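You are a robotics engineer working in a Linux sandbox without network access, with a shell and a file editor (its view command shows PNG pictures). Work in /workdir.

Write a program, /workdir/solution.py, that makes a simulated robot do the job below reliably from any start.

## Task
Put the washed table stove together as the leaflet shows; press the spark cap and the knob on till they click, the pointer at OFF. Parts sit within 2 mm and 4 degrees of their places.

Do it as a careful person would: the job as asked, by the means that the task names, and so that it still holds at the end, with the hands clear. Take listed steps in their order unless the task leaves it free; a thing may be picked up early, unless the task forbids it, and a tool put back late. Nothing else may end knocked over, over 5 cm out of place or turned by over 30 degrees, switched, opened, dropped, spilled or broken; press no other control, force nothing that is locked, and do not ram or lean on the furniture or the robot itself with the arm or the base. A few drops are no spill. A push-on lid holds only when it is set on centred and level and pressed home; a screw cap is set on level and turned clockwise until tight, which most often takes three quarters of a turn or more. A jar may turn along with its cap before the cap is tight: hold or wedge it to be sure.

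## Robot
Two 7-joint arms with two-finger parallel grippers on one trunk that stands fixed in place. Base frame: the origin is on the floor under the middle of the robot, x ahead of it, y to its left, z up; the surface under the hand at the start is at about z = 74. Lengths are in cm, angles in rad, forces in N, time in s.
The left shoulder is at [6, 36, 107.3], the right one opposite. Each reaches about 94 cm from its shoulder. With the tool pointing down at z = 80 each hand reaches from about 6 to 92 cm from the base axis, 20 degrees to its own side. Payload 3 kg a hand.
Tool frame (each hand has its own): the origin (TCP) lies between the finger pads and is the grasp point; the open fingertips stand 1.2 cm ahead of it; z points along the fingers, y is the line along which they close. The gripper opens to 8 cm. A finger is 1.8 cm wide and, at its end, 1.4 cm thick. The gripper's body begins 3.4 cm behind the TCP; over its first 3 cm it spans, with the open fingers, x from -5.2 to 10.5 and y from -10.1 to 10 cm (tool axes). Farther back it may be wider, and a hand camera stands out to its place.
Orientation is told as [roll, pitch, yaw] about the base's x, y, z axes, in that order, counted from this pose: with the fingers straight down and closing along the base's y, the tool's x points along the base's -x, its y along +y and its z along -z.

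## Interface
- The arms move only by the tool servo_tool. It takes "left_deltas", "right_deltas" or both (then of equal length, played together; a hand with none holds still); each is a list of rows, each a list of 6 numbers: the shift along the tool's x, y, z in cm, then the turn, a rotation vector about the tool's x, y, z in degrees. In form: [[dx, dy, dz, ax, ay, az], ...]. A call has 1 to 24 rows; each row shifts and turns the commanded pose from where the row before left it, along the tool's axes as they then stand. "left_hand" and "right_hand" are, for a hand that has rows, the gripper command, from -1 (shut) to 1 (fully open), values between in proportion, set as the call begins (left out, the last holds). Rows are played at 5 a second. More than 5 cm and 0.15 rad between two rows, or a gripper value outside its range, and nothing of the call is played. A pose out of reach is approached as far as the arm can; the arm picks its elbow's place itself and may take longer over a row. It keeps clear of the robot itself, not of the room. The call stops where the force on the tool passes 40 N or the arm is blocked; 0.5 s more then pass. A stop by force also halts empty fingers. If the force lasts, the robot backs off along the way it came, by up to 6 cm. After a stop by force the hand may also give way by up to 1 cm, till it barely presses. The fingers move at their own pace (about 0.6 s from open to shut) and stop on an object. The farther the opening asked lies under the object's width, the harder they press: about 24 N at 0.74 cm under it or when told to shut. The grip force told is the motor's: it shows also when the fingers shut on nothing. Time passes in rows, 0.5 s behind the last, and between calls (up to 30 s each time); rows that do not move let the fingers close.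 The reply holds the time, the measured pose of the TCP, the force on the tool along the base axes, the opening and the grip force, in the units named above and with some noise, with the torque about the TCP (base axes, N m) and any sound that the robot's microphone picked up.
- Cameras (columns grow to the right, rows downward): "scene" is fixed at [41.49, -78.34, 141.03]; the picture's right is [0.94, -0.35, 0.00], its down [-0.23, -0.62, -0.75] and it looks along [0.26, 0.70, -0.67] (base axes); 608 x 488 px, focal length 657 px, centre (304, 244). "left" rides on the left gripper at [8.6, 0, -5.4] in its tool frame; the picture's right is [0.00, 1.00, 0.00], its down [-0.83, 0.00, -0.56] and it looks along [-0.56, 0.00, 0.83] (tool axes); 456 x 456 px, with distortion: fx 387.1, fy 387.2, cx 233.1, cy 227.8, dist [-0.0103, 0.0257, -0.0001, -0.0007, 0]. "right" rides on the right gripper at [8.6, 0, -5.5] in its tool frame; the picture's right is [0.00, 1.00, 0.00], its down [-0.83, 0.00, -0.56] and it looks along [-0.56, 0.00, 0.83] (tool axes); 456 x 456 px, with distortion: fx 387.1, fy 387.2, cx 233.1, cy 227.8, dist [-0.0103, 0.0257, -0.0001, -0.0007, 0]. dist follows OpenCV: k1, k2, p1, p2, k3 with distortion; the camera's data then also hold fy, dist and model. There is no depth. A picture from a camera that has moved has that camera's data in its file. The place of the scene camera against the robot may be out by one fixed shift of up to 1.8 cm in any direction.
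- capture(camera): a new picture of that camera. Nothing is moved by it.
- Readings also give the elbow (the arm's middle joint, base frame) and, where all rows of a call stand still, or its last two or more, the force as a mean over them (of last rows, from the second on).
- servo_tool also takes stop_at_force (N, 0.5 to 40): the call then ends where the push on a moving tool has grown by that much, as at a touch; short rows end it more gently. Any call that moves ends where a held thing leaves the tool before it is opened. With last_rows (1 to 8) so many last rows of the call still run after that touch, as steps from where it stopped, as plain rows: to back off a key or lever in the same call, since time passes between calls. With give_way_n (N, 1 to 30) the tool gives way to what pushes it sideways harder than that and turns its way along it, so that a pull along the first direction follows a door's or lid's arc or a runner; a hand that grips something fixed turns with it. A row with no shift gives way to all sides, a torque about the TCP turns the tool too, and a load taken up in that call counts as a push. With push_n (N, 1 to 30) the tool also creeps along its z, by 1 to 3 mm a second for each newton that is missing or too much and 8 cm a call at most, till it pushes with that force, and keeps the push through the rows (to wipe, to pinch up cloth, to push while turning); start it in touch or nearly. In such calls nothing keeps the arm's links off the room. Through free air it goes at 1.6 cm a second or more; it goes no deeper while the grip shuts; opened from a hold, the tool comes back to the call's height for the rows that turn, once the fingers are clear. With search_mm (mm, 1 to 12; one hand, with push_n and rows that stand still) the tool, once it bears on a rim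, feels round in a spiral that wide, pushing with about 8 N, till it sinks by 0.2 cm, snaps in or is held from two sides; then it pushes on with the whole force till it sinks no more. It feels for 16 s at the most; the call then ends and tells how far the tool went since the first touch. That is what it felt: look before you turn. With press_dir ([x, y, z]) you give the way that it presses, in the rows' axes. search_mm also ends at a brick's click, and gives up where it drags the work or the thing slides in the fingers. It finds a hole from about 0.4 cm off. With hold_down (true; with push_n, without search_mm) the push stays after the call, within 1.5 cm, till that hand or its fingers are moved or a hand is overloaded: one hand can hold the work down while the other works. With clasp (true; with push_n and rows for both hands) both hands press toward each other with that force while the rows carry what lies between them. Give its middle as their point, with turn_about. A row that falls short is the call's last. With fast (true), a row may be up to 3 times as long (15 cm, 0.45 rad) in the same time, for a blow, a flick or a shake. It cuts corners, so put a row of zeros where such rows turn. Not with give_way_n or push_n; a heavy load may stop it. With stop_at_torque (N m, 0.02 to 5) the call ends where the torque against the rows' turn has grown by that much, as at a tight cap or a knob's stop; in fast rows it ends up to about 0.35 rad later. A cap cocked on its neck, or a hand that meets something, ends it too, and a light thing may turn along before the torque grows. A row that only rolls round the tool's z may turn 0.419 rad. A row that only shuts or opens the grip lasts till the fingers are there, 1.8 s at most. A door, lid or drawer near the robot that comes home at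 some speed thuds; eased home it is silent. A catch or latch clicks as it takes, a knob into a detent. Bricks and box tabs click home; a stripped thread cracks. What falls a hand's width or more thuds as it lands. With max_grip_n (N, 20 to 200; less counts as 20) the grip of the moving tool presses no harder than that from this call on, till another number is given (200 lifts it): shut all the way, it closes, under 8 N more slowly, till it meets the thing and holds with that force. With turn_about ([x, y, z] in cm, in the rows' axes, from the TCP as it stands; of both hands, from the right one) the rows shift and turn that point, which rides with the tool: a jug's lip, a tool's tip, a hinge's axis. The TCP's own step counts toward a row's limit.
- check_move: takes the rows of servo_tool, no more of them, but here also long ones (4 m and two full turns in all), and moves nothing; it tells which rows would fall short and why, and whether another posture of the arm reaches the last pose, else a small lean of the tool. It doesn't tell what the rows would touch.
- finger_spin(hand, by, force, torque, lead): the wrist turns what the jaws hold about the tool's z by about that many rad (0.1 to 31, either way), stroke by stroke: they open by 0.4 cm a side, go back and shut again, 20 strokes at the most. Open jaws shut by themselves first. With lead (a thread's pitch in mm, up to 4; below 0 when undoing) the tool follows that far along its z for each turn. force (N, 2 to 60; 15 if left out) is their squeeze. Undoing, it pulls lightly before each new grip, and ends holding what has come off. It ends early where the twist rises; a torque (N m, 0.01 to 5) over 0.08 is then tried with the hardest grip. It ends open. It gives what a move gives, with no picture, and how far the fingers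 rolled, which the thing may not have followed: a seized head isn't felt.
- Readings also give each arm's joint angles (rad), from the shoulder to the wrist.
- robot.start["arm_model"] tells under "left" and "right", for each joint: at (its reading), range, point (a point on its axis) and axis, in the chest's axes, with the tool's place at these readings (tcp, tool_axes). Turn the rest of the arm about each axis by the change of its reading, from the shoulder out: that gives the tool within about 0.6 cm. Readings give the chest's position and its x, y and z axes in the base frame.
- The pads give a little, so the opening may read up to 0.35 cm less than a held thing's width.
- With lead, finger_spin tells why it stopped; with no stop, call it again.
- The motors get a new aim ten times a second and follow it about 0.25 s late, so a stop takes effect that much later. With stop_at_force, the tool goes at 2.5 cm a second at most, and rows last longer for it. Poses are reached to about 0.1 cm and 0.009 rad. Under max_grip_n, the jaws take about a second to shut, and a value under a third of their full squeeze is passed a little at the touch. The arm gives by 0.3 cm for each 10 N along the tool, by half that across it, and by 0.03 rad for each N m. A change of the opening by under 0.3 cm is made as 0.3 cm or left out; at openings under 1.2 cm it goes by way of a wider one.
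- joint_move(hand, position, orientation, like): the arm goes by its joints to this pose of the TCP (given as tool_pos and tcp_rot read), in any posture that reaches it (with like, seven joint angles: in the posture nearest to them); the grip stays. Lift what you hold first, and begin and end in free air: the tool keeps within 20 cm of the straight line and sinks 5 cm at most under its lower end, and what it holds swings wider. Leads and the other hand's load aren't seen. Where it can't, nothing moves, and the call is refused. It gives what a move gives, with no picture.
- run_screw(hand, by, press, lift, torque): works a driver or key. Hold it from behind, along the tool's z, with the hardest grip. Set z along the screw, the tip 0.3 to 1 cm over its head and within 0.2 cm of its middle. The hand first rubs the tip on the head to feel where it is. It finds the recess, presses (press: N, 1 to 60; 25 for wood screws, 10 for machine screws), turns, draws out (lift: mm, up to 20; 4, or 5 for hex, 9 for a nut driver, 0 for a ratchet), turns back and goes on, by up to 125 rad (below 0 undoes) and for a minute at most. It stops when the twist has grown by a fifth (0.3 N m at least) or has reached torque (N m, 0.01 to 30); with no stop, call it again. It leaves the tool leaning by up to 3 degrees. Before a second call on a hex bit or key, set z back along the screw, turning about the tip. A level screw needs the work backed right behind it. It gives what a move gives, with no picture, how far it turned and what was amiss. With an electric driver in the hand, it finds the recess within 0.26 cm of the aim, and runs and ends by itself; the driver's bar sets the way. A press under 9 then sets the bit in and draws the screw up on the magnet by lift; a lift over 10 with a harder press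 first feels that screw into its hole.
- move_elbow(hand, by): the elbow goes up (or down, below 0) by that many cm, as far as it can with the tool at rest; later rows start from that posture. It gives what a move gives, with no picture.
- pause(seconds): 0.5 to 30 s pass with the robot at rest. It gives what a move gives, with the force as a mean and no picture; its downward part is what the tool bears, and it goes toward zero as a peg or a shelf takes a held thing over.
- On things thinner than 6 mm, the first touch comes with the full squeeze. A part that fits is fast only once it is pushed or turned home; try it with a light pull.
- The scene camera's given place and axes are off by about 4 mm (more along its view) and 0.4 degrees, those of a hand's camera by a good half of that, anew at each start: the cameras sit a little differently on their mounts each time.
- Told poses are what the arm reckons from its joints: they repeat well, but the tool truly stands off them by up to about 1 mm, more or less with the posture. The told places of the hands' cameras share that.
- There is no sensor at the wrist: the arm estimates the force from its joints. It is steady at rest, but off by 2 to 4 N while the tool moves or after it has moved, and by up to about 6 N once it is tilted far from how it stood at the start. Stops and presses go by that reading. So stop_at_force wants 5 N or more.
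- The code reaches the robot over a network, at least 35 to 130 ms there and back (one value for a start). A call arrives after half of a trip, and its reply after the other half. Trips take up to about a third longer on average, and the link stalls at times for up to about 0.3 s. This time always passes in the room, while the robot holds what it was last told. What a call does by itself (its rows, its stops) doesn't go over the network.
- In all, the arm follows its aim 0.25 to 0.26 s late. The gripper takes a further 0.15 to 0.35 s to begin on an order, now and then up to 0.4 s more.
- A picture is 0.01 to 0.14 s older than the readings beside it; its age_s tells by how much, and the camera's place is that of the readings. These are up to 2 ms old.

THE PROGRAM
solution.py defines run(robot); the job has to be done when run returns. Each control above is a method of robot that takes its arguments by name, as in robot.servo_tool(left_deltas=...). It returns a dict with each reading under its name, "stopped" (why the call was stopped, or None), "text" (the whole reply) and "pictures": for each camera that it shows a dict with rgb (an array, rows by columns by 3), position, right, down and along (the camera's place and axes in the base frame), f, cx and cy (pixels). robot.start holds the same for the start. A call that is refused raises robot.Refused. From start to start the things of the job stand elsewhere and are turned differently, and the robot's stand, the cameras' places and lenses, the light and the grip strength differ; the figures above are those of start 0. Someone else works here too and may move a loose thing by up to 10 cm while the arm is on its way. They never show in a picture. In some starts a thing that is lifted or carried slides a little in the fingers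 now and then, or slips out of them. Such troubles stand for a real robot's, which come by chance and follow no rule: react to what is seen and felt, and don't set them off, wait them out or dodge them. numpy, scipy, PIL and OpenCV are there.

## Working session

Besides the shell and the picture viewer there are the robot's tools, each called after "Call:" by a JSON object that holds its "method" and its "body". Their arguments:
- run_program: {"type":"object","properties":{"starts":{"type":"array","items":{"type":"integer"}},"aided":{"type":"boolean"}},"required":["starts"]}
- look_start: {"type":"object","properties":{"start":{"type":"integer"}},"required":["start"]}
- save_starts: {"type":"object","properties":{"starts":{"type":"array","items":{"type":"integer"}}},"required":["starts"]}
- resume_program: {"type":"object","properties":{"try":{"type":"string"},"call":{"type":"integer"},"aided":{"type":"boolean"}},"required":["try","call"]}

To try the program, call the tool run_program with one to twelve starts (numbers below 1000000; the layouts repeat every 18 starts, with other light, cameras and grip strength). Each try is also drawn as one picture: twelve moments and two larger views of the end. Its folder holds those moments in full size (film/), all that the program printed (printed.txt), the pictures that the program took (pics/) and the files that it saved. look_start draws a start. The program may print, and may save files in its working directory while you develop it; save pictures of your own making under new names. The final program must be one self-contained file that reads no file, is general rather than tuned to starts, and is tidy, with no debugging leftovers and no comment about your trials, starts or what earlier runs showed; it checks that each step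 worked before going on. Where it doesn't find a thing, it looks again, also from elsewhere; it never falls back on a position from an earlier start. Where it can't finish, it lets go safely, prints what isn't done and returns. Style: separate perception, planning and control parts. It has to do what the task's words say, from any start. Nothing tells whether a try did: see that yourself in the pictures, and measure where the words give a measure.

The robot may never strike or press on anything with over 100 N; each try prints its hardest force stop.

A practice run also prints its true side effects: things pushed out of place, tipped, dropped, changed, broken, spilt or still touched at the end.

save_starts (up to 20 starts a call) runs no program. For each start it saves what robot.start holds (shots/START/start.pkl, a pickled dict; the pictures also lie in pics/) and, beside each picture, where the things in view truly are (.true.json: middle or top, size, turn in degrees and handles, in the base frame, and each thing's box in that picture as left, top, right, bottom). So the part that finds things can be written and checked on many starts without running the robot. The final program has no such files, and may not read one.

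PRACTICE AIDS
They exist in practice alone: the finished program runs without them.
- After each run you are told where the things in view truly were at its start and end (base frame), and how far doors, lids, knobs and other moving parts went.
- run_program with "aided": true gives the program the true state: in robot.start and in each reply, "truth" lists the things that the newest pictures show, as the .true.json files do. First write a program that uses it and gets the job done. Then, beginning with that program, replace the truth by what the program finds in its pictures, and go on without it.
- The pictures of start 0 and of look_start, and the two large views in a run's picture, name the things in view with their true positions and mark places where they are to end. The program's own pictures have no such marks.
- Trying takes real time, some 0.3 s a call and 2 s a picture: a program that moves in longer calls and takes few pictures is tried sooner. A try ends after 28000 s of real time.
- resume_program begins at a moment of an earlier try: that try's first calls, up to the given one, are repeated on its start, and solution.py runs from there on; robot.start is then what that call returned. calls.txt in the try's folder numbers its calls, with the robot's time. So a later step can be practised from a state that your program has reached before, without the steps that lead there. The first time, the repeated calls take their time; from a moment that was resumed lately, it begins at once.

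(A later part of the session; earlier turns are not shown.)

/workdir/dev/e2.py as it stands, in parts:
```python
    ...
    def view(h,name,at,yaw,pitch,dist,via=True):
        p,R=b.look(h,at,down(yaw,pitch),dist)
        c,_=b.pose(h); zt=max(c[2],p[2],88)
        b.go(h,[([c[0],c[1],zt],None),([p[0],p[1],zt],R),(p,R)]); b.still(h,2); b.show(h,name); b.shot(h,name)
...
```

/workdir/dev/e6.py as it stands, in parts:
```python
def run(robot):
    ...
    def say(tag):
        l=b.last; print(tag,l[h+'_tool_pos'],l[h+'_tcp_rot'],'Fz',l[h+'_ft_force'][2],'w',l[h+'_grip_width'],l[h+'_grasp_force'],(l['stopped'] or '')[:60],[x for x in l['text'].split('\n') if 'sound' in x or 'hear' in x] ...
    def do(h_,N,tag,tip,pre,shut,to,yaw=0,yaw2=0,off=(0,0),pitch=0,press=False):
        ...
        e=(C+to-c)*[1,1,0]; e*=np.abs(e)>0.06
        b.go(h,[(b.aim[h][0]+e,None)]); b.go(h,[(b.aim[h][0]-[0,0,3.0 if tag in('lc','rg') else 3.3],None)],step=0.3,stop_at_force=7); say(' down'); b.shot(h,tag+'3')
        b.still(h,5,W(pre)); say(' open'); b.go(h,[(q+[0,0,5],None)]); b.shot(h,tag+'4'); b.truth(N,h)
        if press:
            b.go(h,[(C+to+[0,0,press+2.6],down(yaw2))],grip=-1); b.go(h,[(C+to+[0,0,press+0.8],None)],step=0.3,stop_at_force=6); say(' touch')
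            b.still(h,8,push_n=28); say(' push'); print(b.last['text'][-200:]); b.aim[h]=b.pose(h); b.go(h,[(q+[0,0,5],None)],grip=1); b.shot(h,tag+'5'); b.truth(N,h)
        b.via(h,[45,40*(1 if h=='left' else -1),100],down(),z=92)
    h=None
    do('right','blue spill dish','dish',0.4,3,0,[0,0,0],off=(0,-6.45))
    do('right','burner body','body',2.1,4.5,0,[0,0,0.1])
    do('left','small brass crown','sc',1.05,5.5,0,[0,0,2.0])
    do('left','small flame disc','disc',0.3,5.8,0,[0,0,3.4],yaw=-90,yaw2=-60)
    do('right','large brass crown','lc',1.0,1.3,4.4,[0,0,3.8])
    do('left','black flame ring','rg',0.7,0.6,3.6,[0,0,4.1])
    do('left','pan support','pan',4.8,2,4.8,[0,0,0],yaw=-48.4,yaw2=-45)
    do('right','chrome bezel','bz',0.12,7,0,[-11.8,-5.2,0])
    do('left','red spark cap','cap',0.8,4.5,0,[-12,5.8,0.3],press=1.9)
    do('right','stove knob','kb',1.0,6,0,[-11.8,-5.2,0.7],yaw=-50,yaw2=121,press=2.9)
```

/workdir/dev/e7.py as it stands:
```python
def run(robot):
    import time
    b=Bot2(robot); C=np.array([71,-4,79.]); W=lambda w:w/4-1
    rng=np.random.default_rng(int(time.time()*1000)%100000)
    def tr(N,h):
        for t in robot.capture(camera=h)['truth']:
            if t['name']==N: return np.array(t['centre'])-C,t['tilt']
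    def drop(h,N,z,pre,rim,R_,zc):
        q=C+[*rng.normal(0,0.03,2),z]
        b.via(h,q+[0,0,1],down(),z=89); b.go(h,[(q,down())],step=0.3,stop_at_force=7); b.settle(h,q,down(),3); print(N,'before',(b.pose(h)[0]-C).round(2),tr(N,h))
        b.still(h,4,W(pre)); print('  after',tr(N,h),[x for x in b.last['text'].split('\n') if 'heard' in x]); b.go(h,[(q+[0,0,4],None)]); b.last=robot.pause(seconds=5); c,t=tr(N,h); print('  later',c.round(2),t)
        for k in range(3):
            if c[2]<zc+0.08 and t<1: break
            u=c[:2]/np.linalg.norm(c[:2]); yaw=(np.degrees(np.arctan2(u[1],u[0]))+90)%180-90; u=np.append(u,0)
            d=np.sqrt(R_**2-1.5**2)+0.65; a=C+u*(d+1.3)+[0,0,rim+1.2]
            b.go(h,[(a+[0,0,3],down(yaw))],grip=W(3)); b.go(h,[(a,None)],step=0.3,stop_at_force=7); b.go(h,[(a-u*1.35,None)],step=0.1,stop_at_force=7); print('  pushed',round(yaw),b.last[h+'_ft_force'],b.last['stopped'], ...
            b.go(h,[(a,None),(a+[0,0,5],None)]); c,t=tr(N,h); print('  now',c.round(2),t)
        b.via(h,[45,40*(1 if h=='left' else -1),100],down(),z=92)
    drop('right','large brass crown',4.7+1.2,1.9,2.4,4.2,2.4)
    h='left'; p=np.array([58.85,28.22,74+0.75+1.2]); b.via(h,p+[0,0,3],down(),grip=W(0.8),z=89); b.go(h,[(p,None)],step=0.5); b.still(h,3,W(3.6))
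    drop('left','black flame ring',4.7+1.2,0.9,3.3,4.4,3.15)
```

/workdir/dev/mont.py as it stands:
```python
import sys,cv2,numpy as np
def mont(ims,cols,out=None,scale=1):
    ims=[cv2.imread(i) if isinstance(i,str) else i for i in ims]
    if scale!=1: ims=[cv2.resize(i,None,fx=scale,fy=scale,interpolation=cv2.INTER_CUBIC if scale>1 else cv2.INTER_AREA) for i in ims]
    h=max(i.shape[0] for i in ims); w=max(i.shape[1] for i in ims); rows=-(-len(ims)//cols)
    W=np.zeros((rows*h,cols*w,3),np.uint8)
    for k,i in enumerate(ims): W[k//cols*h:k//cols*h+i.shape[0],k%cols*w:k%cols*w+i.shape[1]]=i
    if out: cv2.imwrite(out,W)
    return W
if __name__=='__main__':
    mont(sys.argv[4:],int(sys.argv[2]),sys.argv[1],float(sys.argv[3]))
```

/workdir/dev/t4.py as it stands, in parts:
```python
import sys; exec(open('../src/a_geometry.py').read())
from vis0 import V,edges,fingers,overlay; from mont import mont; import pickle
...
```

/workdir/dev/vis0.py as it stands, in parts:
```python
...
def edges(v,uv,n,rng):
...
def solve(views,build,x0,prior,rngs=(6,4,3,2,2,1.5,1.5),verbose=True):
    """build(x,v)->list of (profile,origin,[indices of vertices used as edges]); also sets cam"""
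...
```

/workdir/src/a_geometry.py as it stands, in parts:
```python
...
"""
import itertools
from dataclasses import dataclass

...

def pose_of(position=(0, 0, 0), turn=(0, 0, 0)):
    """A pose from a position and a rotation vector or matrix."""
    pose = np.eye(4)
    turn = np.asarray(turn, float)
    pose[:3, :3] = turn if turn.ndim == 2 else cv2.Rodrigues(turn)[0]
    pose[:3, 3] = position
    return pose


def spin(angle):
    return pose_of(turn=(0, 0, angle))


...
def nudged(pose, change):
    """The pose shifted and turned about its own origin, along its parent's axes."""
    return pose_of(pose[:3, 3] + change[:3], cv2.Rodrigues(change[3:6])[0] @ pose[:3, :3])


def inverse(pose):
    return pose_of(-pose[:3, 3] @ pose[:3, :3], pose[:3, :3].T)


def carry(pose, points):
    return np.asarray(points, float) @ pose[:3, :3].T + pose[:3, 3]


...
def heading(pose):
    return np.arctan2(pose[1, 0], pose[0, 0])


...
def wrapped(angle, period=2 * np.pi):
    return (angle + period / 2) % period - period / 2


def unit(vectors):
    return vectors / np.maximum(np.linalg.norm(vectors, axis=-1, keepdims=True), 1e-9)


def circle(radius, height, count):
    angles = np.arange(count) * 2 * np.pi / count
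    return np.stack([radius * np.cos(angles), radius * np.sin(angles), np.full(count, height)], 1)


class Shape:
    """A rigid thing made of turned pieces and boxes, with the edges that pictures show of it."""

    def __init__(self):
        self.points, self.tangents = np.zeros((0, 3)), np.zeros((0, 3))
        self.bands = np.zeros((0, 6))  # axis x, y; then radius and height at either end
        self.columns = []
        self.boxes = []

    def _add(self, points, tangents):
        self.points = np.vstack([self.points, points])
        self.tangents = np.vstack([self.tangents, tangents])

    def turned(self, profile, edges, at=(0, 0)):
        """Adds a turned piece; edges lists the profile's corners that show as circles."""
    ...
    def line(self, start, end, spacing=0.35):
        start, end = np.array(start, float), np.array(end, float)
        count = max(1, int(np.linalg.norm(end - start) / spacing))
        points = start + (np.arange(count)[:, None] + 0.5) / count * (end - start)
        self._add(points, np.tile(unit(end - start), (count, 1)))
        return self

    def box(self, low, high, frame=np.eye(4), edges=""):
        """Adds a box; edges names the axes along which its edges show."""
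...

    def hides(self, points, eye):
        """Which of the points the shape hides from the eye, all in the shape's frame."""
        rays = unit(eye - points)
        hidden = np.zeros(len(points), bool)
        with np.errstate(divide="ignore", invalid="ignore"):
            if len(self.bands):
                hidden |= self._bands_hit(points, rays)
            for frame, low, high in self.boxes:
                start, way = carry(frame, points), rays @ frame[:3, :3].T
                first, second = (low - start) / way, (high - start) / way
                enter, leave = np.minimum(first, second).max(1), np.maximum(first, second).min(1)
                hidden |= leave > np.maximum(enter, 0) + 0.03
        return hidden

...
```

```bash
cd /workdir; python3 - <<'E'
s=open('src/a_geometry.py').read()
s=s.replace('''    def hides(self, points, eye):''','''    def skin(self, spacing):
        """Points all over the shape's surface."""
        def steps(start, end):
            return np.linspace(start, end, int(np.linalg.norm(end - start) / spacing) + 2)

        points = []
        for band in self.bands:
            for radius, height in steps(band[2:4], band[4:]):
                points.append(circle(radius, height, int(7 * radius / spacing) + 1) + [*band[:2], 0])
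        for frame, low, high in self.boxes:
            grid = np.stack(np.meshgrid(*map(steps, low, high)), -1).reshape(-1, 3)
            points.append(carry(inverse(frame), grid[((grid == low) | (grid == high)).any(1)]))
        return np.vstack(points)

    def hides(self, points, eye):''')
open('src/a_geometry.py','w').write(s)
E
cat > src/b_things.py <<'E'


# The stove's frame lies on its plate under the burner, with x pointing away from the controls.
PLATE_HEIGHT = 5.0
SOCKETS = tuple(itertools.product((-5.5, 5.5), repeat=2))
SPINDLE = (-11.8, -5.2)
SPARK_STEM = (-12.0, 5.8)
OFF = np.pi


def stove_shape():
    shape = Shape().box((-15.7, -10.4, -PLATE_HEIGHT), (9.2, 10.4, -0.02))
    for place in SOCKETS:
        shape.turned([(0.9, 0), (0.9, 0.48), (0.7, 0.48), (0.55, 0.33), (0.55, 0)], [0, 1, 3, 4], place)
    shape.turned([(2.3, 0), (2.3, 1.04), (2.15, 1.2), (1.79, 1.2), (1.64, 1.04), (1.64, 0)], range(6))
    shape.turned([(0.8, 0), (0.8, 0.54), (0.64, 0.7), (0.28, 0.7), (0.28, 1.93), (0.2, 2.0), (0, 2.0)],
                 [0, 1, 2, 3, 5], SPINDLE)
    return shape.turned([(0.4, 0), (0.4, 1.1), (0.31, 1.2), (0, 1.2)], [0, 1, 2], SPARK_STEM)


def support_shape():
    shape = Shape().turned([(7.39, 1.9), (8.18, 1.9), (8.18, 2.7), (7.39, 2.7), (7.39, 1.9)], range(4))
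    for quarter in range(4):
        arm = spin(np.pi / 4 + quarter * np.pi / 2)
        shape.box((3.0, -0.3, 5.1), (8.2, 0.3, 6.08), arm, "xyz")
        shape.box((7.37, -0.31, 2.7), (8.2, 0.31, 5.1), arm, "z")
        shape.turned([(0.3, 0), (0.4, 0.1), (0.4, 1.9)], [], carry(arm, (7.78, 0, 0))[:2])
    return shape


def leaflet_shape():
    """A card that leans back over its flat base; its frame lies under the middle of its front edge."""
    sheet = pose_of(turn=(0, 0.288, 0))
    shape = Shape().box((0, -21, 0), (12.6, 21, 0.2)).box((0.02, -21, 0), (0.22, 21, 30.6), sheet)
    for side in (-21, -20, -10, 0, 10, 20, 21):
        shape.line(*carry(sheet, [(0, side, 0.65), (0, side, 27.45)]), spacing=1.0)
    for height in (0.65, 10.1, 18.8, 27.45):
        shape.line(*carry(sheet, [(0, -20, height), (0, 20, height)]), spacing=1.0)
    return shape


STOVE = stove_shape()
LEAFLET = leaflet_shape()


@dataclass(frozen=True)
class Grip:
    """How a part is taken. Parts wider than the jaws are held from inside, by spreading."""
    tip: float           # height of the fingertips over the part's foot
    ready: float         # the opening before it is taken
    width: float         # the opening that reads while it is held
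    free: float          # the opening that lets it go
    offset: float = 0.0  # distance of the grasp from the part's axis, along the closing line
    leans: bool = True   # whether the part keeps its attitude in a leaning hand

    @property
    def inside(self):
        return self.ready < self.width

    @property
    def hold(self):
        return self.width + 1.7 if self.inside else 0.0


@dataclass(frozen=True, eq=False)
class Part:
    name: str
    shape: Shape
    radius: float
    height: float
    colour: str
    face: tuple          # radius and height of a circle on its top face
    rims: tuple          # radii and heights of the circles by which it is found
    grip: Grip
    seat: tuple          # the place of its foot in the stove's frame
    entry: float         # how far over its seat it meets what takes it
    fall: float = 0.0    # how far over its seat the fingers have to let it go
    period: float = 0.0  # the turn after which it looks the same; 0 if it is round
    clicks: bool = False


DISH = Part(
    "spill dish",
    Shape().turned([(2.38, 0), (6.58, 0), (6.58, 1.37), (6.28, 1.37), (6.28, 0.25), (2.38, 0.25), (2.38, 0)],
                   range(6)),
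    6.6, 1.37, "blue", (4.3, 0.25), ((6.58, 1.37), (6.58, 0), (2.38, 0.25)),
    Grip(tip=0.6, ready=2.4, width=0.23, free=1.5, offset=6.43, leans=False), (0, 0, 0), 1.2)
BODY = Part(
    "burner body",
    Shape().turned([(1.56, 0), (1.56, 1.1), (4.18, 1.1), (4.18, 1.62), (2.69, 1.62), (2.69, 1.92), (2.54, 2.07),
                    (2.35, 2.07), (2.35, 1.62), (1.3, 1.62), (1.3, 2.92), (0.97, 2.92), (0.85, 2.8), (0.85, 0)],
                   range(2, 13)),
    4.2, 2.92, "grey", (3.4, 1.62), ((4.18, 1.62), (2.6, 2.0), (1.3, 2.92), (0.85, 2.85)),
    Grip(tip=2.2, ready=4.5, width=2.5, free=3.6), (0, 0, 0.1), 1.1)
SMALL_CROWN = Part(
    "small crown",
    Shape().turned([(0.65, 0), (0.77, 0.12), (0.77, 1.0), (1.65, 1.0), (1.65, 2.0), (0.97, 2.0), (0.87, 1.9),
                    (0.87, 1.1), (0, 1.1)], range(3, 8)),
    1.65, 2.0, "brass", (1.3, 2.0), ((1.65, 2.0), (1.65, 1.0), (0.9, 1.95)),
    Grip(tip=0.85, ready=5.4, width=3.22, free=4.4), (0, 0, 2.0), 1.0)
DISC = Part(
    "flame disc",
    Shape().turned([(0.8, 0), (0.8, 0.63), (1.89, 0.63), (1.89, 1.11), (1.0, 1.19), (0, 1.22)], [2, 3]),
    1.9, 1.22, "black", (1.1, 1.2), ((1.89, 1.11), (1.89, 0.63)),
    Grip(tip=0.3, ready=5.8, width=3.69, free=4.9), (0, 0, 3.4), 0.6)
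LARGE_CROWN = Part(
    "large crown",
    Shape().turned([(2.78, 0), (4.18, 0), (4.18, 1.5), (2.88, 1.5), (2.78, 1.4), (2.78, 0)], range(5)),
    4.2, 1.5, "brass", (3.5, 1.5), ((4.18, 1.5), (4.18, 0), (2.82, 1.45)),
    Grip(tip=1.0, ready=1.3, width=2.73, free=1.9, leans=False), (0, 0, 1.7), 0.0, fall=2.05)
RING = Part(
    "flame ring",
    Shape().turned([(2.38, 0), (2.7, 0), (2.7, 0.63), (4.4, 0.63), (4.4, 0.97), (4.25, 1.12), (2.38, 1.12),
                    (2.38, 0)], [0, 3, 4, 5, 6]),
    4.4, 1.12, "black", (3.3, 1.12), ((4.4, 0.97), (4.4, 0.63), (2.38, 1.12)),
    Grip(tip=0.7, ready=0.7, width=1.78, free=0.9, leans=False), (0, 0, 2.58), 0.0, fall=1.45)
SUPPORT = Part(
    "pan support", support_shape(),
    8.2, 6.08, "black", (7.8, 2.7), ((7.39, 2.7), (8.18, 2.7), (8.18, 1.9), (7.39, 1.9)),
    Grip(tip=4.9, ready=2.0, width=3.38, free=2.2), (0, 0, 0), 0.5, period=np.pi / 2)
BEZEL = Part(
    "bezel",
    Shape().turned([(0.87, 0), (2.6, 0), (2.6, 0.43), (2.4, 0.63), (0.87, 0.63), (0.87, 0)], range(5)),
    2.6, 0.63, "chrome", (1.6, 0.63), ((2.6, 0.43), (2.6, 0), (2.4, 0.63), (0.87, 0.63)),
    Grip(tip=0.14, ready=7.0, width=5.04, free=6.3), (*SPINDLE, 0), 0.7)
CAP = Part(
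    "spark cap",
    Shape().turned([(1.1, 0), (1.1, 1.4), (0.9, 1.6), (0, 1.6)], range(3)),
    1.1, 1.6, "red", (0.5, 1.6), ((1.1, 1.4), (1.1, 0)),
    Grip(tip=0.6, ready=4.4, width=2.11, free=3.4), (*SPARK_STEM, 0.3), 0.9, clicks=True)
KNOB = Part(
    "knob",
    Shape().turned([(2.0, 0), (1.87, 2.05), (1.79, 2.13), (0, 2.13)], [0, 1]),
    2.0, 2.13, "black", (1.2, 2.13), ((1.87, 2.05), (2.0, 0)),
    Grip(tip=0.9, ready=6.0, width=3.9, free=5.1), (*SPINDLE, 0.8), 1.2, period=2 * np.pi, clicks=True)

LEAFLET_ORDER = (DISH, BODY, SMALL_CROWN, DISC, LARGE_CROWN, RING, SUPPORT, BEZEL, CAP, KNOB)
E
cat > src/c_perception.py <<'E'


# ======================================================================================
# Perception
# ======================================================================================

# How far a fit may stray from its first guess: three shifts, then three turns.
SLIDING = np.array([0.5, 0.5, 0, 0, 0, 0.1])
LOOSE = np.array([0.5, 0.5, 0.5, 0.1, 0.1, 0.1])


def camera_pose(data):
    left, _, right = np.linalg.svd(np.array([data["right"], data["down"], data["along"]], float).T)
    return pose_of(data["position"], left @ right)


def sample(image, pixels):
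    """The image's values at pixel positions of any array shape."""
    flat = np.asarray(pixels, np.float32).reshape(-1, 2)
    rows = np.vstack([flat, np.zeros((-len(flat) % 512, 2), np.float32)]).reshape(-1, 512, 2)
    values = cv2.remap(image, rows, None, cv2.INTER_LINEAR, borderMode=cv2.BORDER_CONSTANT)
    return values.reshape(-1, *image.shape[2:])[:len(flat)].reshape(*pixels.shape[:-1], *image.shape[2:])


def edge_field(tones, faint):
    """For each pixel, the doubled angle of the edge through it, as a vector no longer than 1."""
    gx, gy = (cv2.Scharr(tones, -1, *order, scale=1 / 16) for order in ((1, 0), (0, 1)))
    xx, yy, xy = (gx * gx).sum(2), (gy * gy).sum(2), (gx * gy).sum(2)
    return np.dstack([xx - yy, 2 * xy]) / (xx + yy + faint ** 2)[..., None]


class Picture:
    """A hand camera's picture, with the pose of the hand that took it."""

    def __init__(self, data, tool, opening, mount_error):
        self.lens = np.array([[data["f"], 0, data["cx"]], [0, data.get("fy", data["f"]), data["cy"]]])
        self.distortion = data.get("dist", np.zeros(5))
        self.tool, self.told = tool, camera_pose(data)
        self.camera = self.told @ mount_error
        self.tones = cv2.GaussianBlur(np.log(data["rgb"].astype(np.float32) + 25), (0, 0), 0.7)
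        self.open_view = self._beside_fingers(opening)
        self.field = edge_field(self.tones, 0.08) * self.open_view[..., None]

    def _beside_fingers(self, opening):
        mask = np.zeros(self.tones.shape[:2], np.float32)
        mask[4:-4, 4:-4] = 1
        for side in (-1, 1):
            for levels in (((1.3, 0, 1.45), (-0.9, 0, 1.7)), ((-0.9, 0, 1.7), (-3.0, 0.8, 2.7))):
                corners = [(x, side * (opening / 2 + y), z) for z, *span in levels for y in span for x in (-1, 1)]
                hull = cv2.convexHull(self.project(carry(self.tool, corners)).astype(np.int32))
                cv2.fillConvexPoly(mask, hull, 0)
        return cv2.erode(mask, np.ones((5, 5), np.uint8))

    @property
    def eye(self):
        return self.camera[:3, 3]

    def project(self, points, camera=None):
        local = carry(inverse(self.camera if camera is None else camera), points)
        depth = np.maximum(local[..., 2], 1e-3)
        x, y = np.clip(local[..., 0] / depth, -3, 3), np.clip(local[..., 1] / depth, -3, 3)
        k1, k2, p1, p2, k3 = self.distortion
        r2 = x * x + y * y
        radial = 1 + r2 * (k1 + r2 * (k2 + r2 * k3))
        return np.stack([x * radial + 2 * p1 * x * y + p2 * (r2 + 2 * x * x),
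                         y * radial + 2 * p2 * x * y + p1 * (r2 + 2 * y * y), np.ones_like(x)], -1) @ self.lens.T

    def normals(self, points, tangents):
        """Where edge points show, and the direction across the edge there."""
        pixels = self.project(points)
        along = unit(self.project(points + 0.01 * tangents) - pixels)
        return pixels, along[..., ::-1] * (1, -1)

    def shows(self, points, others=()):
        """Which of the points are in view and hidden neither by the fingers nor by the others."""
        seen = sample(self.open_view, self.project(points)) > 0.99
        for shape, pose in others:
            if seen.any():
                seen[seen] = ~shape.hides(carry(inverse(pose), points[seen]), carry(inverse(pose), self.eye))
        return seen

    def outline(self, shape, pose, others=()):
        """The shape's edge points in view and their directions, in the shape's frame."""
        points, tangents = shape.outline(carry(inverse(pose), self.eye))
        seen = self.shows(carry(pose, points), others)
        return points[seen], tangents[seen]

    def nearest_edges(self, pixels, normals, reach):
        """For each pixel, how far along its normal an edge lies, and how clear that edge is."""
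        steps = np.arange(-reach - 1, reach + 1.01, 0.5)
        along = normals[:, ::-1] * (1, -1)
        profile = sum(sample(self.tones, (pixels + aside * along)[:, None] + steps[:, None] * normals[:, None])
                      for aside in (-1, 0, 1)) / 3
        slope = np.linalg.norm(profile[:, 2:] - profile[:, :-2], axis=-1)
        before, middle, after, steps = slope[:, :-2], slope[:, 1:-1], slope[:, 2:], steps[2:-2]
        merit = (middle >= before) * (middle > after) * np.sqrt(middle) * np.exp(-1.4 * (steps / reach) ** 2)
        best = np.arange(len(pixels)), merit.argmax(1)
        bend = np.minimum(before[best] - 2 * middle[best] + after[best], -1e-6)
        offsets = steps[best[1]] + np.clip(0.25 * (before[best] - after[best]) / bend, -0.25, 0.25)
        return offsets, np.clip((middle[best] - 0.025) / 0.075, 0, 1) * (merit[best] > 0)


@dataclass
class Fit:
    pose: np.ndarray
    backing: float  # the share of the shape's edges in view that the pictures bear out
    count: int      # how many edge points were in view


def agreement(shape, poses, pictures, others=()):
    """How well the pictures' edges run along the shape's at each pose; the first decides what is in view."""
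    poses, total, count = np.array(poses), 0, 0
    turns = poses[:, :3, :3].transpose(0, 2, 1)
    for picture in pictures:
        points, tangents = picture.outline(shape, poses[0], others)
        if len(points):
            pixels, normals = picture.normals(points @ turns + poses[:, None, :3, 3], tangents @ turns)
            field, nx, ny = sample(picture.field, pixels), normals[..., 0], normals[..., 1]
            total = total + (field[..., 0] * (nx * nx - ny * ny) + field[..., 1] * 2 * nx * ny).sum(1)
            count += len(points)
    return total / count if count else np.zeros(len(poses))


def edge_matches(shape, pose, pictures, others, reach):
    """Yields, picture by picture, edge points of the shape and the picture's edges nearest to them."""
    for picture in pictures:
        points, tangents = picture.outline(shape, pose, others)
        if len(points):
            pixels, normals = picture.normals(carry(pose, points), tangents @ pose[:3, :3].T)
            yield (picture, points, pixels, normals, *picture.nearest_edges(pixels, normals, reach))


def judge(shape, pose, pictures, others=()):
    votes = [np.zeros(0)]
    for picture, _, pixels, normals, offsets, clarity in edge_matches(shape, pose, pictures, others, 3):
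        field = unit(sample(picture.field, pixels + offsets[:, None] * normals))
        aligned = field[:, 0] * (normals[:, 0] ** 2 - normals[:, 1] ** 2) + field[:, 1] * 2 * normals.prod(1)
        votes.append(np.sqrt(clarity) * np.clip(2 * aligned - 0.8, 0, 1) / (1 + offsets ** 4))
    votes = np.concatenate(votes)
    return Fit(pose, votes.sum() / max(len(votes), 20), len(votes))


def fit(shape, guess, pictures, freedom, others=(), reaches=(4, 3, 2, 1.5), mount_freedom=np.zeros(6)):
    """Moves the shape onto the pictures' edges. With mount_freedom, the pictures' cameras move too."""
    spread = np.concatenate([freedom, mount_freedom])
    free, state = np.flatnonzero(spread), np.zeros(12)
    cameras = {picture: picture.camera for picture in pictures}

    def misses(trial):
        pose, mount = nudged(guess, trial[:6]), pose_of(trial[6:9], trial[9:])
        gaps = [((picture.project(carry(pose, points), cameras[picture] @ mount) - pixels) * normals).sum(1) - offsets
                for picture, points, pixels, normals, offsets, _ in matches]
        return np.concatenate(gaps)

    for reach in reaches:
        matches = list(edge_matches(shape, nudged(guess, state[:6]), pictures, others, reach))
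        if not matches:
            break
        clarity = np.concatenate([match[-1] for match in matches])
        for _ in range(2):
            gaps = misses(state)
            slopes = np.stack([(misses(state + 1e-5 * np.eye(12)[i]) - gaps) / 1e-5 for i in free], 1)
            weighted = slopes.T * clarity / (1 + (gaps / (0.3 * reach)) ** 2)
            stiffness = 1 / spread[free] ** 2
            state[free] -= np.linalg.solve(weighted @ slopes + np.diag(stiffness),
                                           weighted @ gaps + stiffness * state[free])
        for picture in pictures:
            picture.camera = cameras[picture] @ pose_of(state[6:9], state[9:])
    return judge(shape, nudged(guess, state[:6]), pictures, others)


def offsets_within(*spans):
    """A grid of pose changes, the null change first; each span is a half range and a step, or None."""
    axes = [np.arange(-span[0], span[0] + 1e-6, span[1]) if span else [0] for span in spans]
    return np.array([[0] * 6, *itertools.product(*axes, *[[0]] * (6 - len(spans)))], float)


def locate(shape, guess, pictures, changes, freedom, others=(), tries=3):
    """The best fit among those begun at the guess and at the most promising changes of it."""
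    poses = [nudged(guess, change) for change in changes]
    scores, fits = agreement(shape, poses, pictures, others), []
    best = 0
    for _ in range(tries):
        fits.append(fit(shape, poses[best], pictures, freedom, others))
        near = np.linalg.norm((changes - changes[best]) * (1, 1, 1, 5, 5, 5), axis=1) < 0.25
        scores[near] = -1
        best = scores.argmax()
    return max(fits, key=lambda found: found.backing)


class Plan:
    """A picture seen from straight above, in which level circles are searched."""
    CELL = 0.125

    def __init__(self, picture, low, high):
        self.picture, self.low, self.fields = picture, np.asarray(low, float), {}
        axes = [np.arange(start, end, self.CELL) for start, end in zip(low, high)]
        self.grid = np.stack(np.meshgrid(*axes), -1)

    def circle_scores(self, radius, height):
        """For each cell, how well a circle about it at that height is borne out."""
        level = round(height * 4) / 4
        if level not in self.fields:
            pixels = self.picture.project(np.dstack([self.grid, np.full(self.grid.shape[:2], level)]))
            seen = cv2.erode(sample(self.picture.open_view, pixels), np.ones((3, 3), np.uint8))
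            self.fields[level] = edge_field(sample(self.picture.tones, pixels), 0.06) * seen[..., None]
        size = int(radius / self.CELL) + 3
        y, x = np.mgrid[-size:size + 1, -size:size + 1]
        ring = np.exp(-0.5 * ((np.hypot(x, y) - radius / self.CELL) / 0.8) ** 2)
        kernels = ring / ring.sum() * np.array([np.cos(2 * np.arctan2(y, x)), np.sin(2 * np.arctan2(y, x))])
        return sum(cv2.filter2D(self.fields[level][..., i], -1, kernels[i], borderType=cv2.BORDER_CONSTANT)
                   for i in range(2))

    def peaks(self, scores, count, least):
        """The places and scores of the highest local maxima."""
        rows, columns = np.nonzero((scores >= cv2.dilate(scores, np.ones((9, 9), np.uint8))) & (scores > least))
        order = np.argsort(-scores[rows, columns])[:count]
        return [(self.grid[rows[i], columns[i]], scores[rows[i], columns[i]]) for i in order]


def ground_in_view(picture, height, distance=62):
    """The corners of the level area that the picture shows from near enough."""
    across = np.linspace(-0.6, 0.6, 9)
    rays = unit(np.array([(u, v, 1) for u in across for v in across])) @ picture.camera[:3, :3].T
    lengths = np.minimum((picture.eye[2] - height) / np.maximum(-rays[:, 2], 1e-3), distance)
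    ends = picture.eye[:2] + rays[:, :2] * lengths[:, None]
    return ends.min(0) - 1, ends.max(0) + 1


def find_stove(pictures, plate):
    """The stove, known by the square of its sockets; its controls face the robot."""
    guesses = []
    for picture in pictures:
        plan = Plan(picture, *ground_in_view(picture, plate))
        sockets = plan.circle_scores(0.9, plate + 0.25) + plan.circle_scores(0.55, plate + 0.25)
        places = [place for place, _ in plan.peaks(sockets, 14, 0.5)]
        for first, second in itertools.permutations(places, 2):
            side = second - first
            if abs(np.linalg.norm(side) - 11) < 0.6:
                middle = (first + second + side[::-1] * (-1, 1)) / 2
                guesses.append(pose_of((*middle, plate), (0, 0, wrapped(np.arctan2(side[1], side[0]), np.pi / 2))))
    guesses.sort(key=lambda guess: -agreement(STOVE, [guess], pictures)[0])
    fits = [fit(STOVE, guess, [picture], SLIDING + (0, 0, 0.5, 0, 0, 0))
            for guess in guesses[:6] for picture in pictures]
    return max(fits, key=lambda found: found.backing * min(found.count, 250), default=None)


def find_leaflet(pictures, stove):
    """The leaflet, known by the lines between its panels; it stands behind the stove."""
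    guess = stove @ pose_of((16, 0, -PLATE_HEIGHT))
    sharp = [picture.field for picture in pictures]
    changes = offsets_within((7, 0.35), (21, 0.35))
    for _ in range(2):
        poses = [nudged(guess, change) for change in changes]
        guess = poses[agreement(LEAFLET, poses, pictures).argmax()]
        changes = offsets_within((0.9, 0.15), (0.6, 0.15), None, None, None, (0.09, 0.01))
    return judge(LEAFLET, guess, pictures)


def colour_fits(part, pose, picture):
    """Whether the part's top face has its colour, compared with what lies around it."""
    def tone(radius, height):
        points = carry(pose, circle(radius, height, 32))
        seen = picture.shows(points)
        values = sample(picture.tones, picture.project(points[seen])) if seen.sum() > 5 else np.zeros((1, 3))
        return np.median(values, axis=0), np.percentile(values, 75, axis=0)

    red, green, blue = face = tone(*part.face)[0]
    darker = (tone(part.radius + 1.2, 0)[1] - face).mean()
    colour = ("red" if red - green > 0.55 and green - blue < 0.3 else
              "brass" if red - blue > 0.5 else
              "blue" if blue - red > 0.35 else "plain")
    if part.colour == "black":
        return colour in ("plain", "blue") and darker > 0.25
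    return colour == part.colour or part.colour == "chrome" or (part.colour == "grey" and colour != "brass")


def pointer_of(pose, picture):
    """The knob's pose turned so that its x axis runs along the white pointer, and the pointer's contrast."""
    angles = np.radians(np.arange(0, 360, 0.5))
    spokes = np.stack([circle(radius, KNOB.height, len(angles)) for radius in np.linspace(0.8, 1.65, 8)])
    light = sample(picture.tones.mean(2), picture.project(carry(pose, spokes))).mean(0)
    stripe = light - np.maximum(np.roll(light, 40), np.roll(light, -40))
    peak = np.convolve(np.tile(stripe, 3), np.hanning(25), "same")[720:1440].argmax()
    near = (peak + np.arange(-30, 31)) % 720
    weights = np.maximum(light[near] - (light[peak] - 0.6 * max(stripe[peak], 0.01)), 0)
    angle = angles[peak] + np.radians(0.5) * (np.arange(-30, 31) @ weights) / weights.sum()
    return pose @ spin(angle), stripe[peak]


def part_freedom(part, freedom):
    return freedom * (1, 1, 1, 1, 1, part is SUPPORT)


def identify(part, place, picture, others):
    """The fit of the part standing about there, or None if the picture shows something else."""
    guess = pose_of(place)
    if not colour_fits(part, guess, picture):
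        return None
    if part is SUPPORT:
        poses = [guess @ spin(angle) for angle in np.arange(0, part.period, 0.025)]
        guess = poses[agreement(part.shape, poses, [picture], others).argmax()]
    found = fit(part.shape, guess, [picture], part_freedom(part, SLIDING), others, (3, 2, 1.5))
    if part in (KNOB, DISC):
        as_knob = found if part is KNOB else fit(KNOB.shape, guess, [picture], part_freedom(KNOB, SLIDING))
        pointed, contrast = pointer_of(as_knob.pose, picture)
        if (contrast > 0.25) != (part is KNOB):
            return None
        if part is KNOB:
            found.pose = pointed
    return found


def find_parts(parts, pictures, floor, others):
    """Where the parts stand on a level floor; others are the things known, as shapes and poses."""
    claims = []
    for picture in pictures:
        plan = Plan(picture, *ground_in_view(picture, floor))
        for part in parts:
            scores = np.mean([plan.circle_scores(radius, floor + height) for radius, height in part.rims], axis=0)
            for place, _ in plan.peaks(scores, 5, 0.17):
                rim = circle(part.radius, floor + part.height / 2, 24) + (*place, 0)
                found = picture.shows(rim, others).mean() > 0.6 and identify(part, (*place, floor), picture, others)
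                if found:
                    claims.append((part, found))
    return claims
E
cat > dev/load.py <<'E'
import sys,pickle,json,time,glob
sys.path.insert(0,'/workdir/dev')
from mont import mont
for f in sorted(glob.glob('/workdir/src/[a-e]_*.py')): exec(compile(open(f).read(),f,'exec'))
np.set_printoptions(precision=2,suppress=True,linewidth=170)
TRUE={'blue spill dish':DISH,'burner body':BODY,'small brass crown':SMALL_CROWN,'small flame disc':DISC,'large brass crown':LARGE_CROWN,'black flame ring':RING,'pan support':SUPPORT,'chrome bezel':BEZEL,'red spark cap':CAP,'stove knob':KNOB}
def tool_of(rep,h): return pose_of(rep[h+'_tool_pos'],Rotation.from_euler('xyz',rep[h+'_tcp_rot']).as_matrix()@np.diag([-1.,1,-1]))
def truth0(s):
    d={}
    for c in ['scene','left','right']:
        for t in json.load(open(f'/workdir/shots/{s%18}/pics/000_{c}.true.json'))['things']: d[t['name']]=t
    return d
def start_pics(s):
    st=pickle.load(open(f'/workdir/shots/{s}/start.pkl','rb'))
    return [Picture(st['pictures'][h],tool_of(st,h),8,np.eye(4)) for h in('left','right')]
def rgb_of(p): return np.clip(np.exp(p.tones)-25,0,255)
def draw(p,items,size=456,crop=False,gamma=0.7):
    im=(255*(rgb_of(p)/255.)**gamma).astype(np.uint8)[:,:,::-1].copy(); U=[]
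    im=(im*(0.6+0.4*p.open_view[...,None])).astype(np.uint8)
    for it in items:
        shape,pose=it[:2]; oth=it[2] if len(it)>2 else ()
        for _,pts,px,n,off,cl in edge_matches(shape,pose,[p],oth,3): U+=[(u,(abs(o)<1)&(c>0.2)) for u,o,c in zip(px,off,cl)]
    c=np.array([228,228.]); s=size/456
    if crop and U:
        q=np.array([u for u,_ in U]); lo=q.min(0)-10; hi=q.max(0)+10; c=(lo+hi)/2; s=size/(hi-lo).max()
    M=np.array([[-s,0,size/2+s*c[0]],[0,-s,size/2+s*c[1]]]); im=cv2.warpAffine(im,M,(size,size),flags=cv2.INTER_CUBIC)
    for u,g in U: cv2.circle(im,tuple(np.round((M[:,:2]@u+M[:,2])*16).astype(int)),12,(0,255,0) if g else (0,0,255),-1,cv2.LINE_AA,4)
    return im
E
cat > dev/u1.py <<'E'
from load import *
for s in map(int,sys.argv[1:]):
    T=truth0(s); P=start_pics(s); t=time.time()
    st=pose_of(np.array(T['table stove']['centre'])+[2.5,0,1.5]); f=find_stove(P,79)
    print(s,'stove',f and ((f.pose[:3,3]-st[:3,3]),round(heading(f.pose),3),round(f.backing,2),f.count),round(time.time()-t,1)); t=time.time()
    L=find_leaflet(P,st); tl=T.get('stove leaflet'); print('  leaflet',L.pose[:3,3],np.degrees(heading(L.pose)).round(1),round(L.backing,2),tl and (tl['centre'],tl['yaw']),round(time.time()-t,1)); t=time.time()
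    cl=find_parts(LEAFLET_ORDER,P,74,[(STOVE,st),(LEAFLET,L.pose)])
    for n,p in TRUE.items():
        c=np.array(T[n]['centre'][:2]) if n in T else np.zeros(2)
        print('  ',p.name.ljust(12),' '.join(('*' if np.linalg.norm(f.pose[:2,3]-c)<1 else '')+f'{f.backing:.2f}' for q,f in sorted(cl,key=lambda a:-a[1].backing) if q is p), '' if any(pp.shows(np.array([[*c,75.]]))[0] for pp in P) else '(out of view)')
    print(round(time.time()-t,1))
E
cd dev; python3 u1.py 0 1 3 9
```

```text
0 stove (array([ 0.01, -0.09,  0.14]), np.float64(-0.003), np.float64(0.7), 692) 0.4
  leaflet [ 84.85 -12.05  74.  ] -0.6 0.67 ([91.4, -12.0, 88.7], -90.0) 0.3
   spill dish   *0.88 0.18 
   burner body  *0.82 0.17 0.16 
   small crown  *0.81 
   flame disc   *0.86 0.53 0.45 
   large crown  *0.85 
   flame ring   *0.86 0.51 0.21 
   pan support  *0.63 0.13 0.13 0.11 0.09 
   bezel        0.75 *0.66 0.39 0.31 0.22 0.21 0.18 0.16 
   spark cap    *0.67 
   knob         *0.78 
2.2
1 stove (array([0.09, 0.16, 0.14]), np.float64(-0.005), np.float64(0.82), 428) 0.3
  leaflet [75.4  0.5 74. ] 0.0 0.71 ([81.9, 0.5, 88.7], -90.0) 0.3
   spill dish   *0.87 
   burner body  *0.82 0.19 0.13 
   small crown   (out of view)
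   flame disc   *0.94 0.53 0.45 
   large crown  *0.81 0.21 
   flame ring   *0.83 0.23 0.17 
   pan support  *0.76 0.22 0.18 0.15 
   bezel        0.63 *0.52 0.36 0.34 0.28 0.18 
   spark cap    *0.72 
   knob         *0.78 
2.2
3 stove (array([-0.09,  0.01, -0.16]), np.float64(-0.004), np.float64(0.7), 730) 0.5
  leaflet [84.5 -2.4 74. ] 2.3 0.62 ([91.1, -2.1, 88.7], -88.0) 0.4
   spill dish   *0.74 0.21 
   burner body  *0.70 0.19 0.18 
   small crown  *0.78 
   flame disc   0.58 0.40 0.17 
   large crown  *0.80 
   flame ring   *0.82 0.17 0.14 
   pan support  *0.59 0.17 0.16 0.14 0.14 0.11 
   bezel        0.70 *0.62 0.40 0.39 0.32 0.23 0.21 
   spark cap    *0.72 
   knob         *0.59 
2.2
9 stove (array([ 0.13,  0.23, -0.04]), np.float64(0.002), np.float64(0.79), 506) 0.3
  leaflet [78.15 -0.8  74.  ] 0.0 0.45 ([84.9, -0.3, 88.7], -90.0) 0.3
   spill dish   *0.69 0.18 
   burner body  *0.68 0.24 0.15 0.14 
   small crown  *0.77 
   flame disc   *0.97 0.48 
   large crown  *0.68 0.21 
   flame ring   *0.87 
   pan support  *0.82 *0.29 0.15 0.15 0.14 0.14 0.13 0.06 
   bezel        0.66 0.39 0.36 0.36 0.33 0.22 0.18 0.17 
   spark cap    *0.84 
   knob         *0.50 
2.1
```

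```bash
cd /workdir; python3 - <<'E'
s=open('src/a_geometry.py').read()
s=s.replace('import itertools\n','import copy\nimport itertools\n')
s=s.replace('''    def skin(self, spacing):''','''    def joined(self, other, pose):
        """This shape together with another that stands upright at that pose."""
        both, (x, y, z) = copy.copy(self), pose[:3, 3]
        both._add(carry(pose, other.points), other.tangents @ pose[:3, :3].T)
        bands = other.bands + (0, 0, 0, z, 0, z)
        bands[:, :2] = bands[:, :2] @ pose[:2, :2].T + (x, y)
        both.bands = np.vstack([self.bands, bands])
        both.boxes = self.boxes + [(frame @ inverse(pose), low, high) for frame, low, high in other.boxes]
        return both

    def skin(self, spacing):''')
open('src/a_geometry.py','w').write(s)
s=open('src/b_things.py').read()
s=s.replace("(12.6, 21, 0.2)","(12.9, 21, 0.2)").replace("Grip(tip=0.9, ready=6.0","Grip(tip=0.7, ready=6.0")
open('src/b_things.py','w').write(s)
s=open('src/c_perception.py').read()
s=s.replace('''    @property
    def eye(self):''','''    def within(self, frame):
        """The same picture with its poses told in another frame."""
        view = copy.copy(self)
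        view.camera, view.tool = inverse(frame) @ self.camera, inverse(frame) @ self.tool
        return view

    @property
    def eye(self):''')
s=s.replace("    sharp = [picture.field for picture in pictures]\n","")
s=s[:s.index('def find_parts')]+'''def overlap(part, pose, other, other_pose):
    return np.linalg.norm(pose[:2, 3] - other_pose[:2, 3]) < part.radius + other.radius - 1


def find_parts(parts, pictures, floor, others, known):
    """The poses of those parts that stand on a level floor, clear of the known ones."""
    claims = []
    for picture in pictures:
        plan = Plan(picture, *ground_in_view(picture, floor))
        for part in parts:
            scores = np.mean([plan.circle_scores(radius, floor + height) for radius, height in part.rims], axis=0)
            for place, _ in plan.peaks(scores, 6, 0.17):
                rim = circle(part.radius, floor + part.height / 2, 24) + (*place, 0)
                found = picture.shows(rim, others).mean() > 0.6 and identify(part, (*place, floor), picture, others)
                if found and found.backing > part.least_backing:
                    claims.append((part, found))
    # The plainest shapes also match pieces of the others, so they choose last.
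    claims.sort(key=lambda claim: (claim[0] is BEZEL, claim[0] is DISC, -claim[1].backing))
    poses = {}
    for part, found in claims:
        if part not in poses and not any(overlap(part, found.pose, *taken) for taken in {**known, **poses}.items()):
            poses[part] = found.pose
    return poses
'''
s=s.replace("found.backing > part.least_backing","found.backing > BORNE_OUT")
s=s.replace("def camera_pose","BORNE_OUT = 0.4\n\n\ndef camera_pose").replace("0.1, 0.1, 0.1])\n\n\nBORNE","0.1, 0.1, 0.1])\nBORNE")
open('src/c_perception.py','w').write(s)
E
cat > dev/u1.py <<'E'
from load import *
for s in map(int,sys.argv[1:]):
    T=truth0(s); P=start_pics(s); t=time.time()
    st=pose_of(np.array(T['table stove']['centre'])+[2.5,0,1.5]); f=find_stove(P,79)
    L=find_leaflet(P,st); tl=T.get('stove leaflet')
    print(s,'stove',f and ((f.pose[:3,3]-st[:3,3]),round(float(f.backing),2),f.count),'leaflet',tl and L.pose[:2,3]-tl['centre'][:2],tl and (np.degrees(heading(L.pose))-90-tl['yaw']).round(1),round(L.backing,2),L.count,end=' ')
    cl=find_parts(LEAFLET_ORDER,P,74,[(STOVE,st),(LEAFLET,L.pose)],{})
    for n,p in TRUE.items():
        c=np.array(T[n]['centre'][:2]) if n in T else np.zeros(2)
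        if p in cl:
            if np.linalg.norm(cl[p][:2,3]-c)>0.8: print('WRONG',p.name,cl[p][:2,3],c,end='; ')
            if p.period: print('yaw',np.degrees(wrapped(heading(cl[p])-np.radians(T[n]['yaw']-90),p.period)).round(1),end=' ')
        elif any(pp.shows(circle(p.radius,75,12)+[*c,0]).mean()>0.6 for pp in P): print('MISS',p.name,end='; ')
    print()
E
cd dev; python3 u1.py $(seq 0 17)
```

```text
0 stove (array([ 0.01, -0.09,  0.14]), 0.7, 692) leaflet [-6.55 -0.05] -0.6 0.67 213 yaw 0.8 yaw -1.9 
1 stove (array([0.09, 0.16, 0.14]), 0.82, 428) leaflet [-6.5  0. ] 0.0 0.71 189 yaw -0.1 yaw -2.0 
2 stove (array([-0.11, -0.04, -0.21]), 0.65, 198) leaflet [-6.6 -0.3] -0.3 0.59 252 yaw 2.0 
3 stove (array([-0.09,  0.01, -0.16]), 0.7, 730) leaflet [-6.6 -0.3] 0.3 0.62 240 yaw 0.4 yaw -0.3 
4 stove (array([ 0.21, -0.01, -0.13]), 0.72, 592) leaflet [-6.85  0.05] 0.7 0.75 195 yaw 1.0 yaw 2.2 
5 stove (array([ 38.54, -12.02,   0.26]), 0.28, 283) leaflet [-6.2  -0.05] -0.9 0.65 154 yaw 0.7 yaw 0.4 
6 stove (array([-0.  ,  0.13, -0.13]), 0.72, 500) leaflet [-6.6 -0.7] 1.9 0.52 134 WRONG spill dish [ 68.21 -21.31] [ 68.9 -20.8]; yaw -0.3 yaw 0.4 
7 stove (array([-0.26, -0.09,  0.4 ]), 0.69, 544) leaflet [-6.75 -0.1 ] -0.9 0.65 221 yaw -0.4 yaw 0.9 
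8 stove (array([ 0.25,  0.15, -0.19]), 0.83, 198) leaflet [-6.25  0.1 ] -1.1 0.58 179 yaw 0.3 yaw 0.3 
9 stove (array([ 0.13,  0.23, -0.04]), 0.79, 506) leaflet [-6.75 -0.5 ] 0.0 0.45 205 yaw 0.3 yaw -6.0 
10 stove (array([ 0.02, -0.14,  0.25]), 0.72, 818) leaflet [-6.4 -0.1] 0.1 0.57 205 yaw -0.1 MISS spark cap; yaw 1.3 
11 stove (array([-0.16, -0.07, -0.45]), 0.75, 394) leaflet [-6.7 -0.1] -0.7 0.57 158 yaw 0.4 yaw -1.2 
12 stove (array([ 0.09,  0.05, -0.33]), 0.8, 273) leaflet [-6.7 -0.2] 0.7 0.65 200 yaw 0.4 yaw 0.6 
13 stove (array([ 0.04, -0.04,  0.08]), 0.67, 818) leaflet [-6.45  0.3 ] -0.3 0.67 257 yaw 0.0 yaw -2.1 
14 stove (array([ 0.03, -0.07, -0.07]), 0.65, 568) leaflet None None 0.62 195 yaw 0.1 yaw -3.7 
15 stove (array([-0.13, -0.04,  0.3 ]), 0.71, 738) leaflet [-6.65 -0.05] 1.1 0.66 202 yaw 0.1 yaw 1.7 
16 stove (array([ 0.01, -0.01, -0.24]), 0.67, 368) leaflet None None 0.69 223 yaw -0.0 yaw 1.6 
17 stove (array([-0.19, -0.08,  0.16]), 0.67, 494) leaflet [-6.65  0.2 ] -0.7 0.67 146 MISS pan support; yaw -1.3 
```

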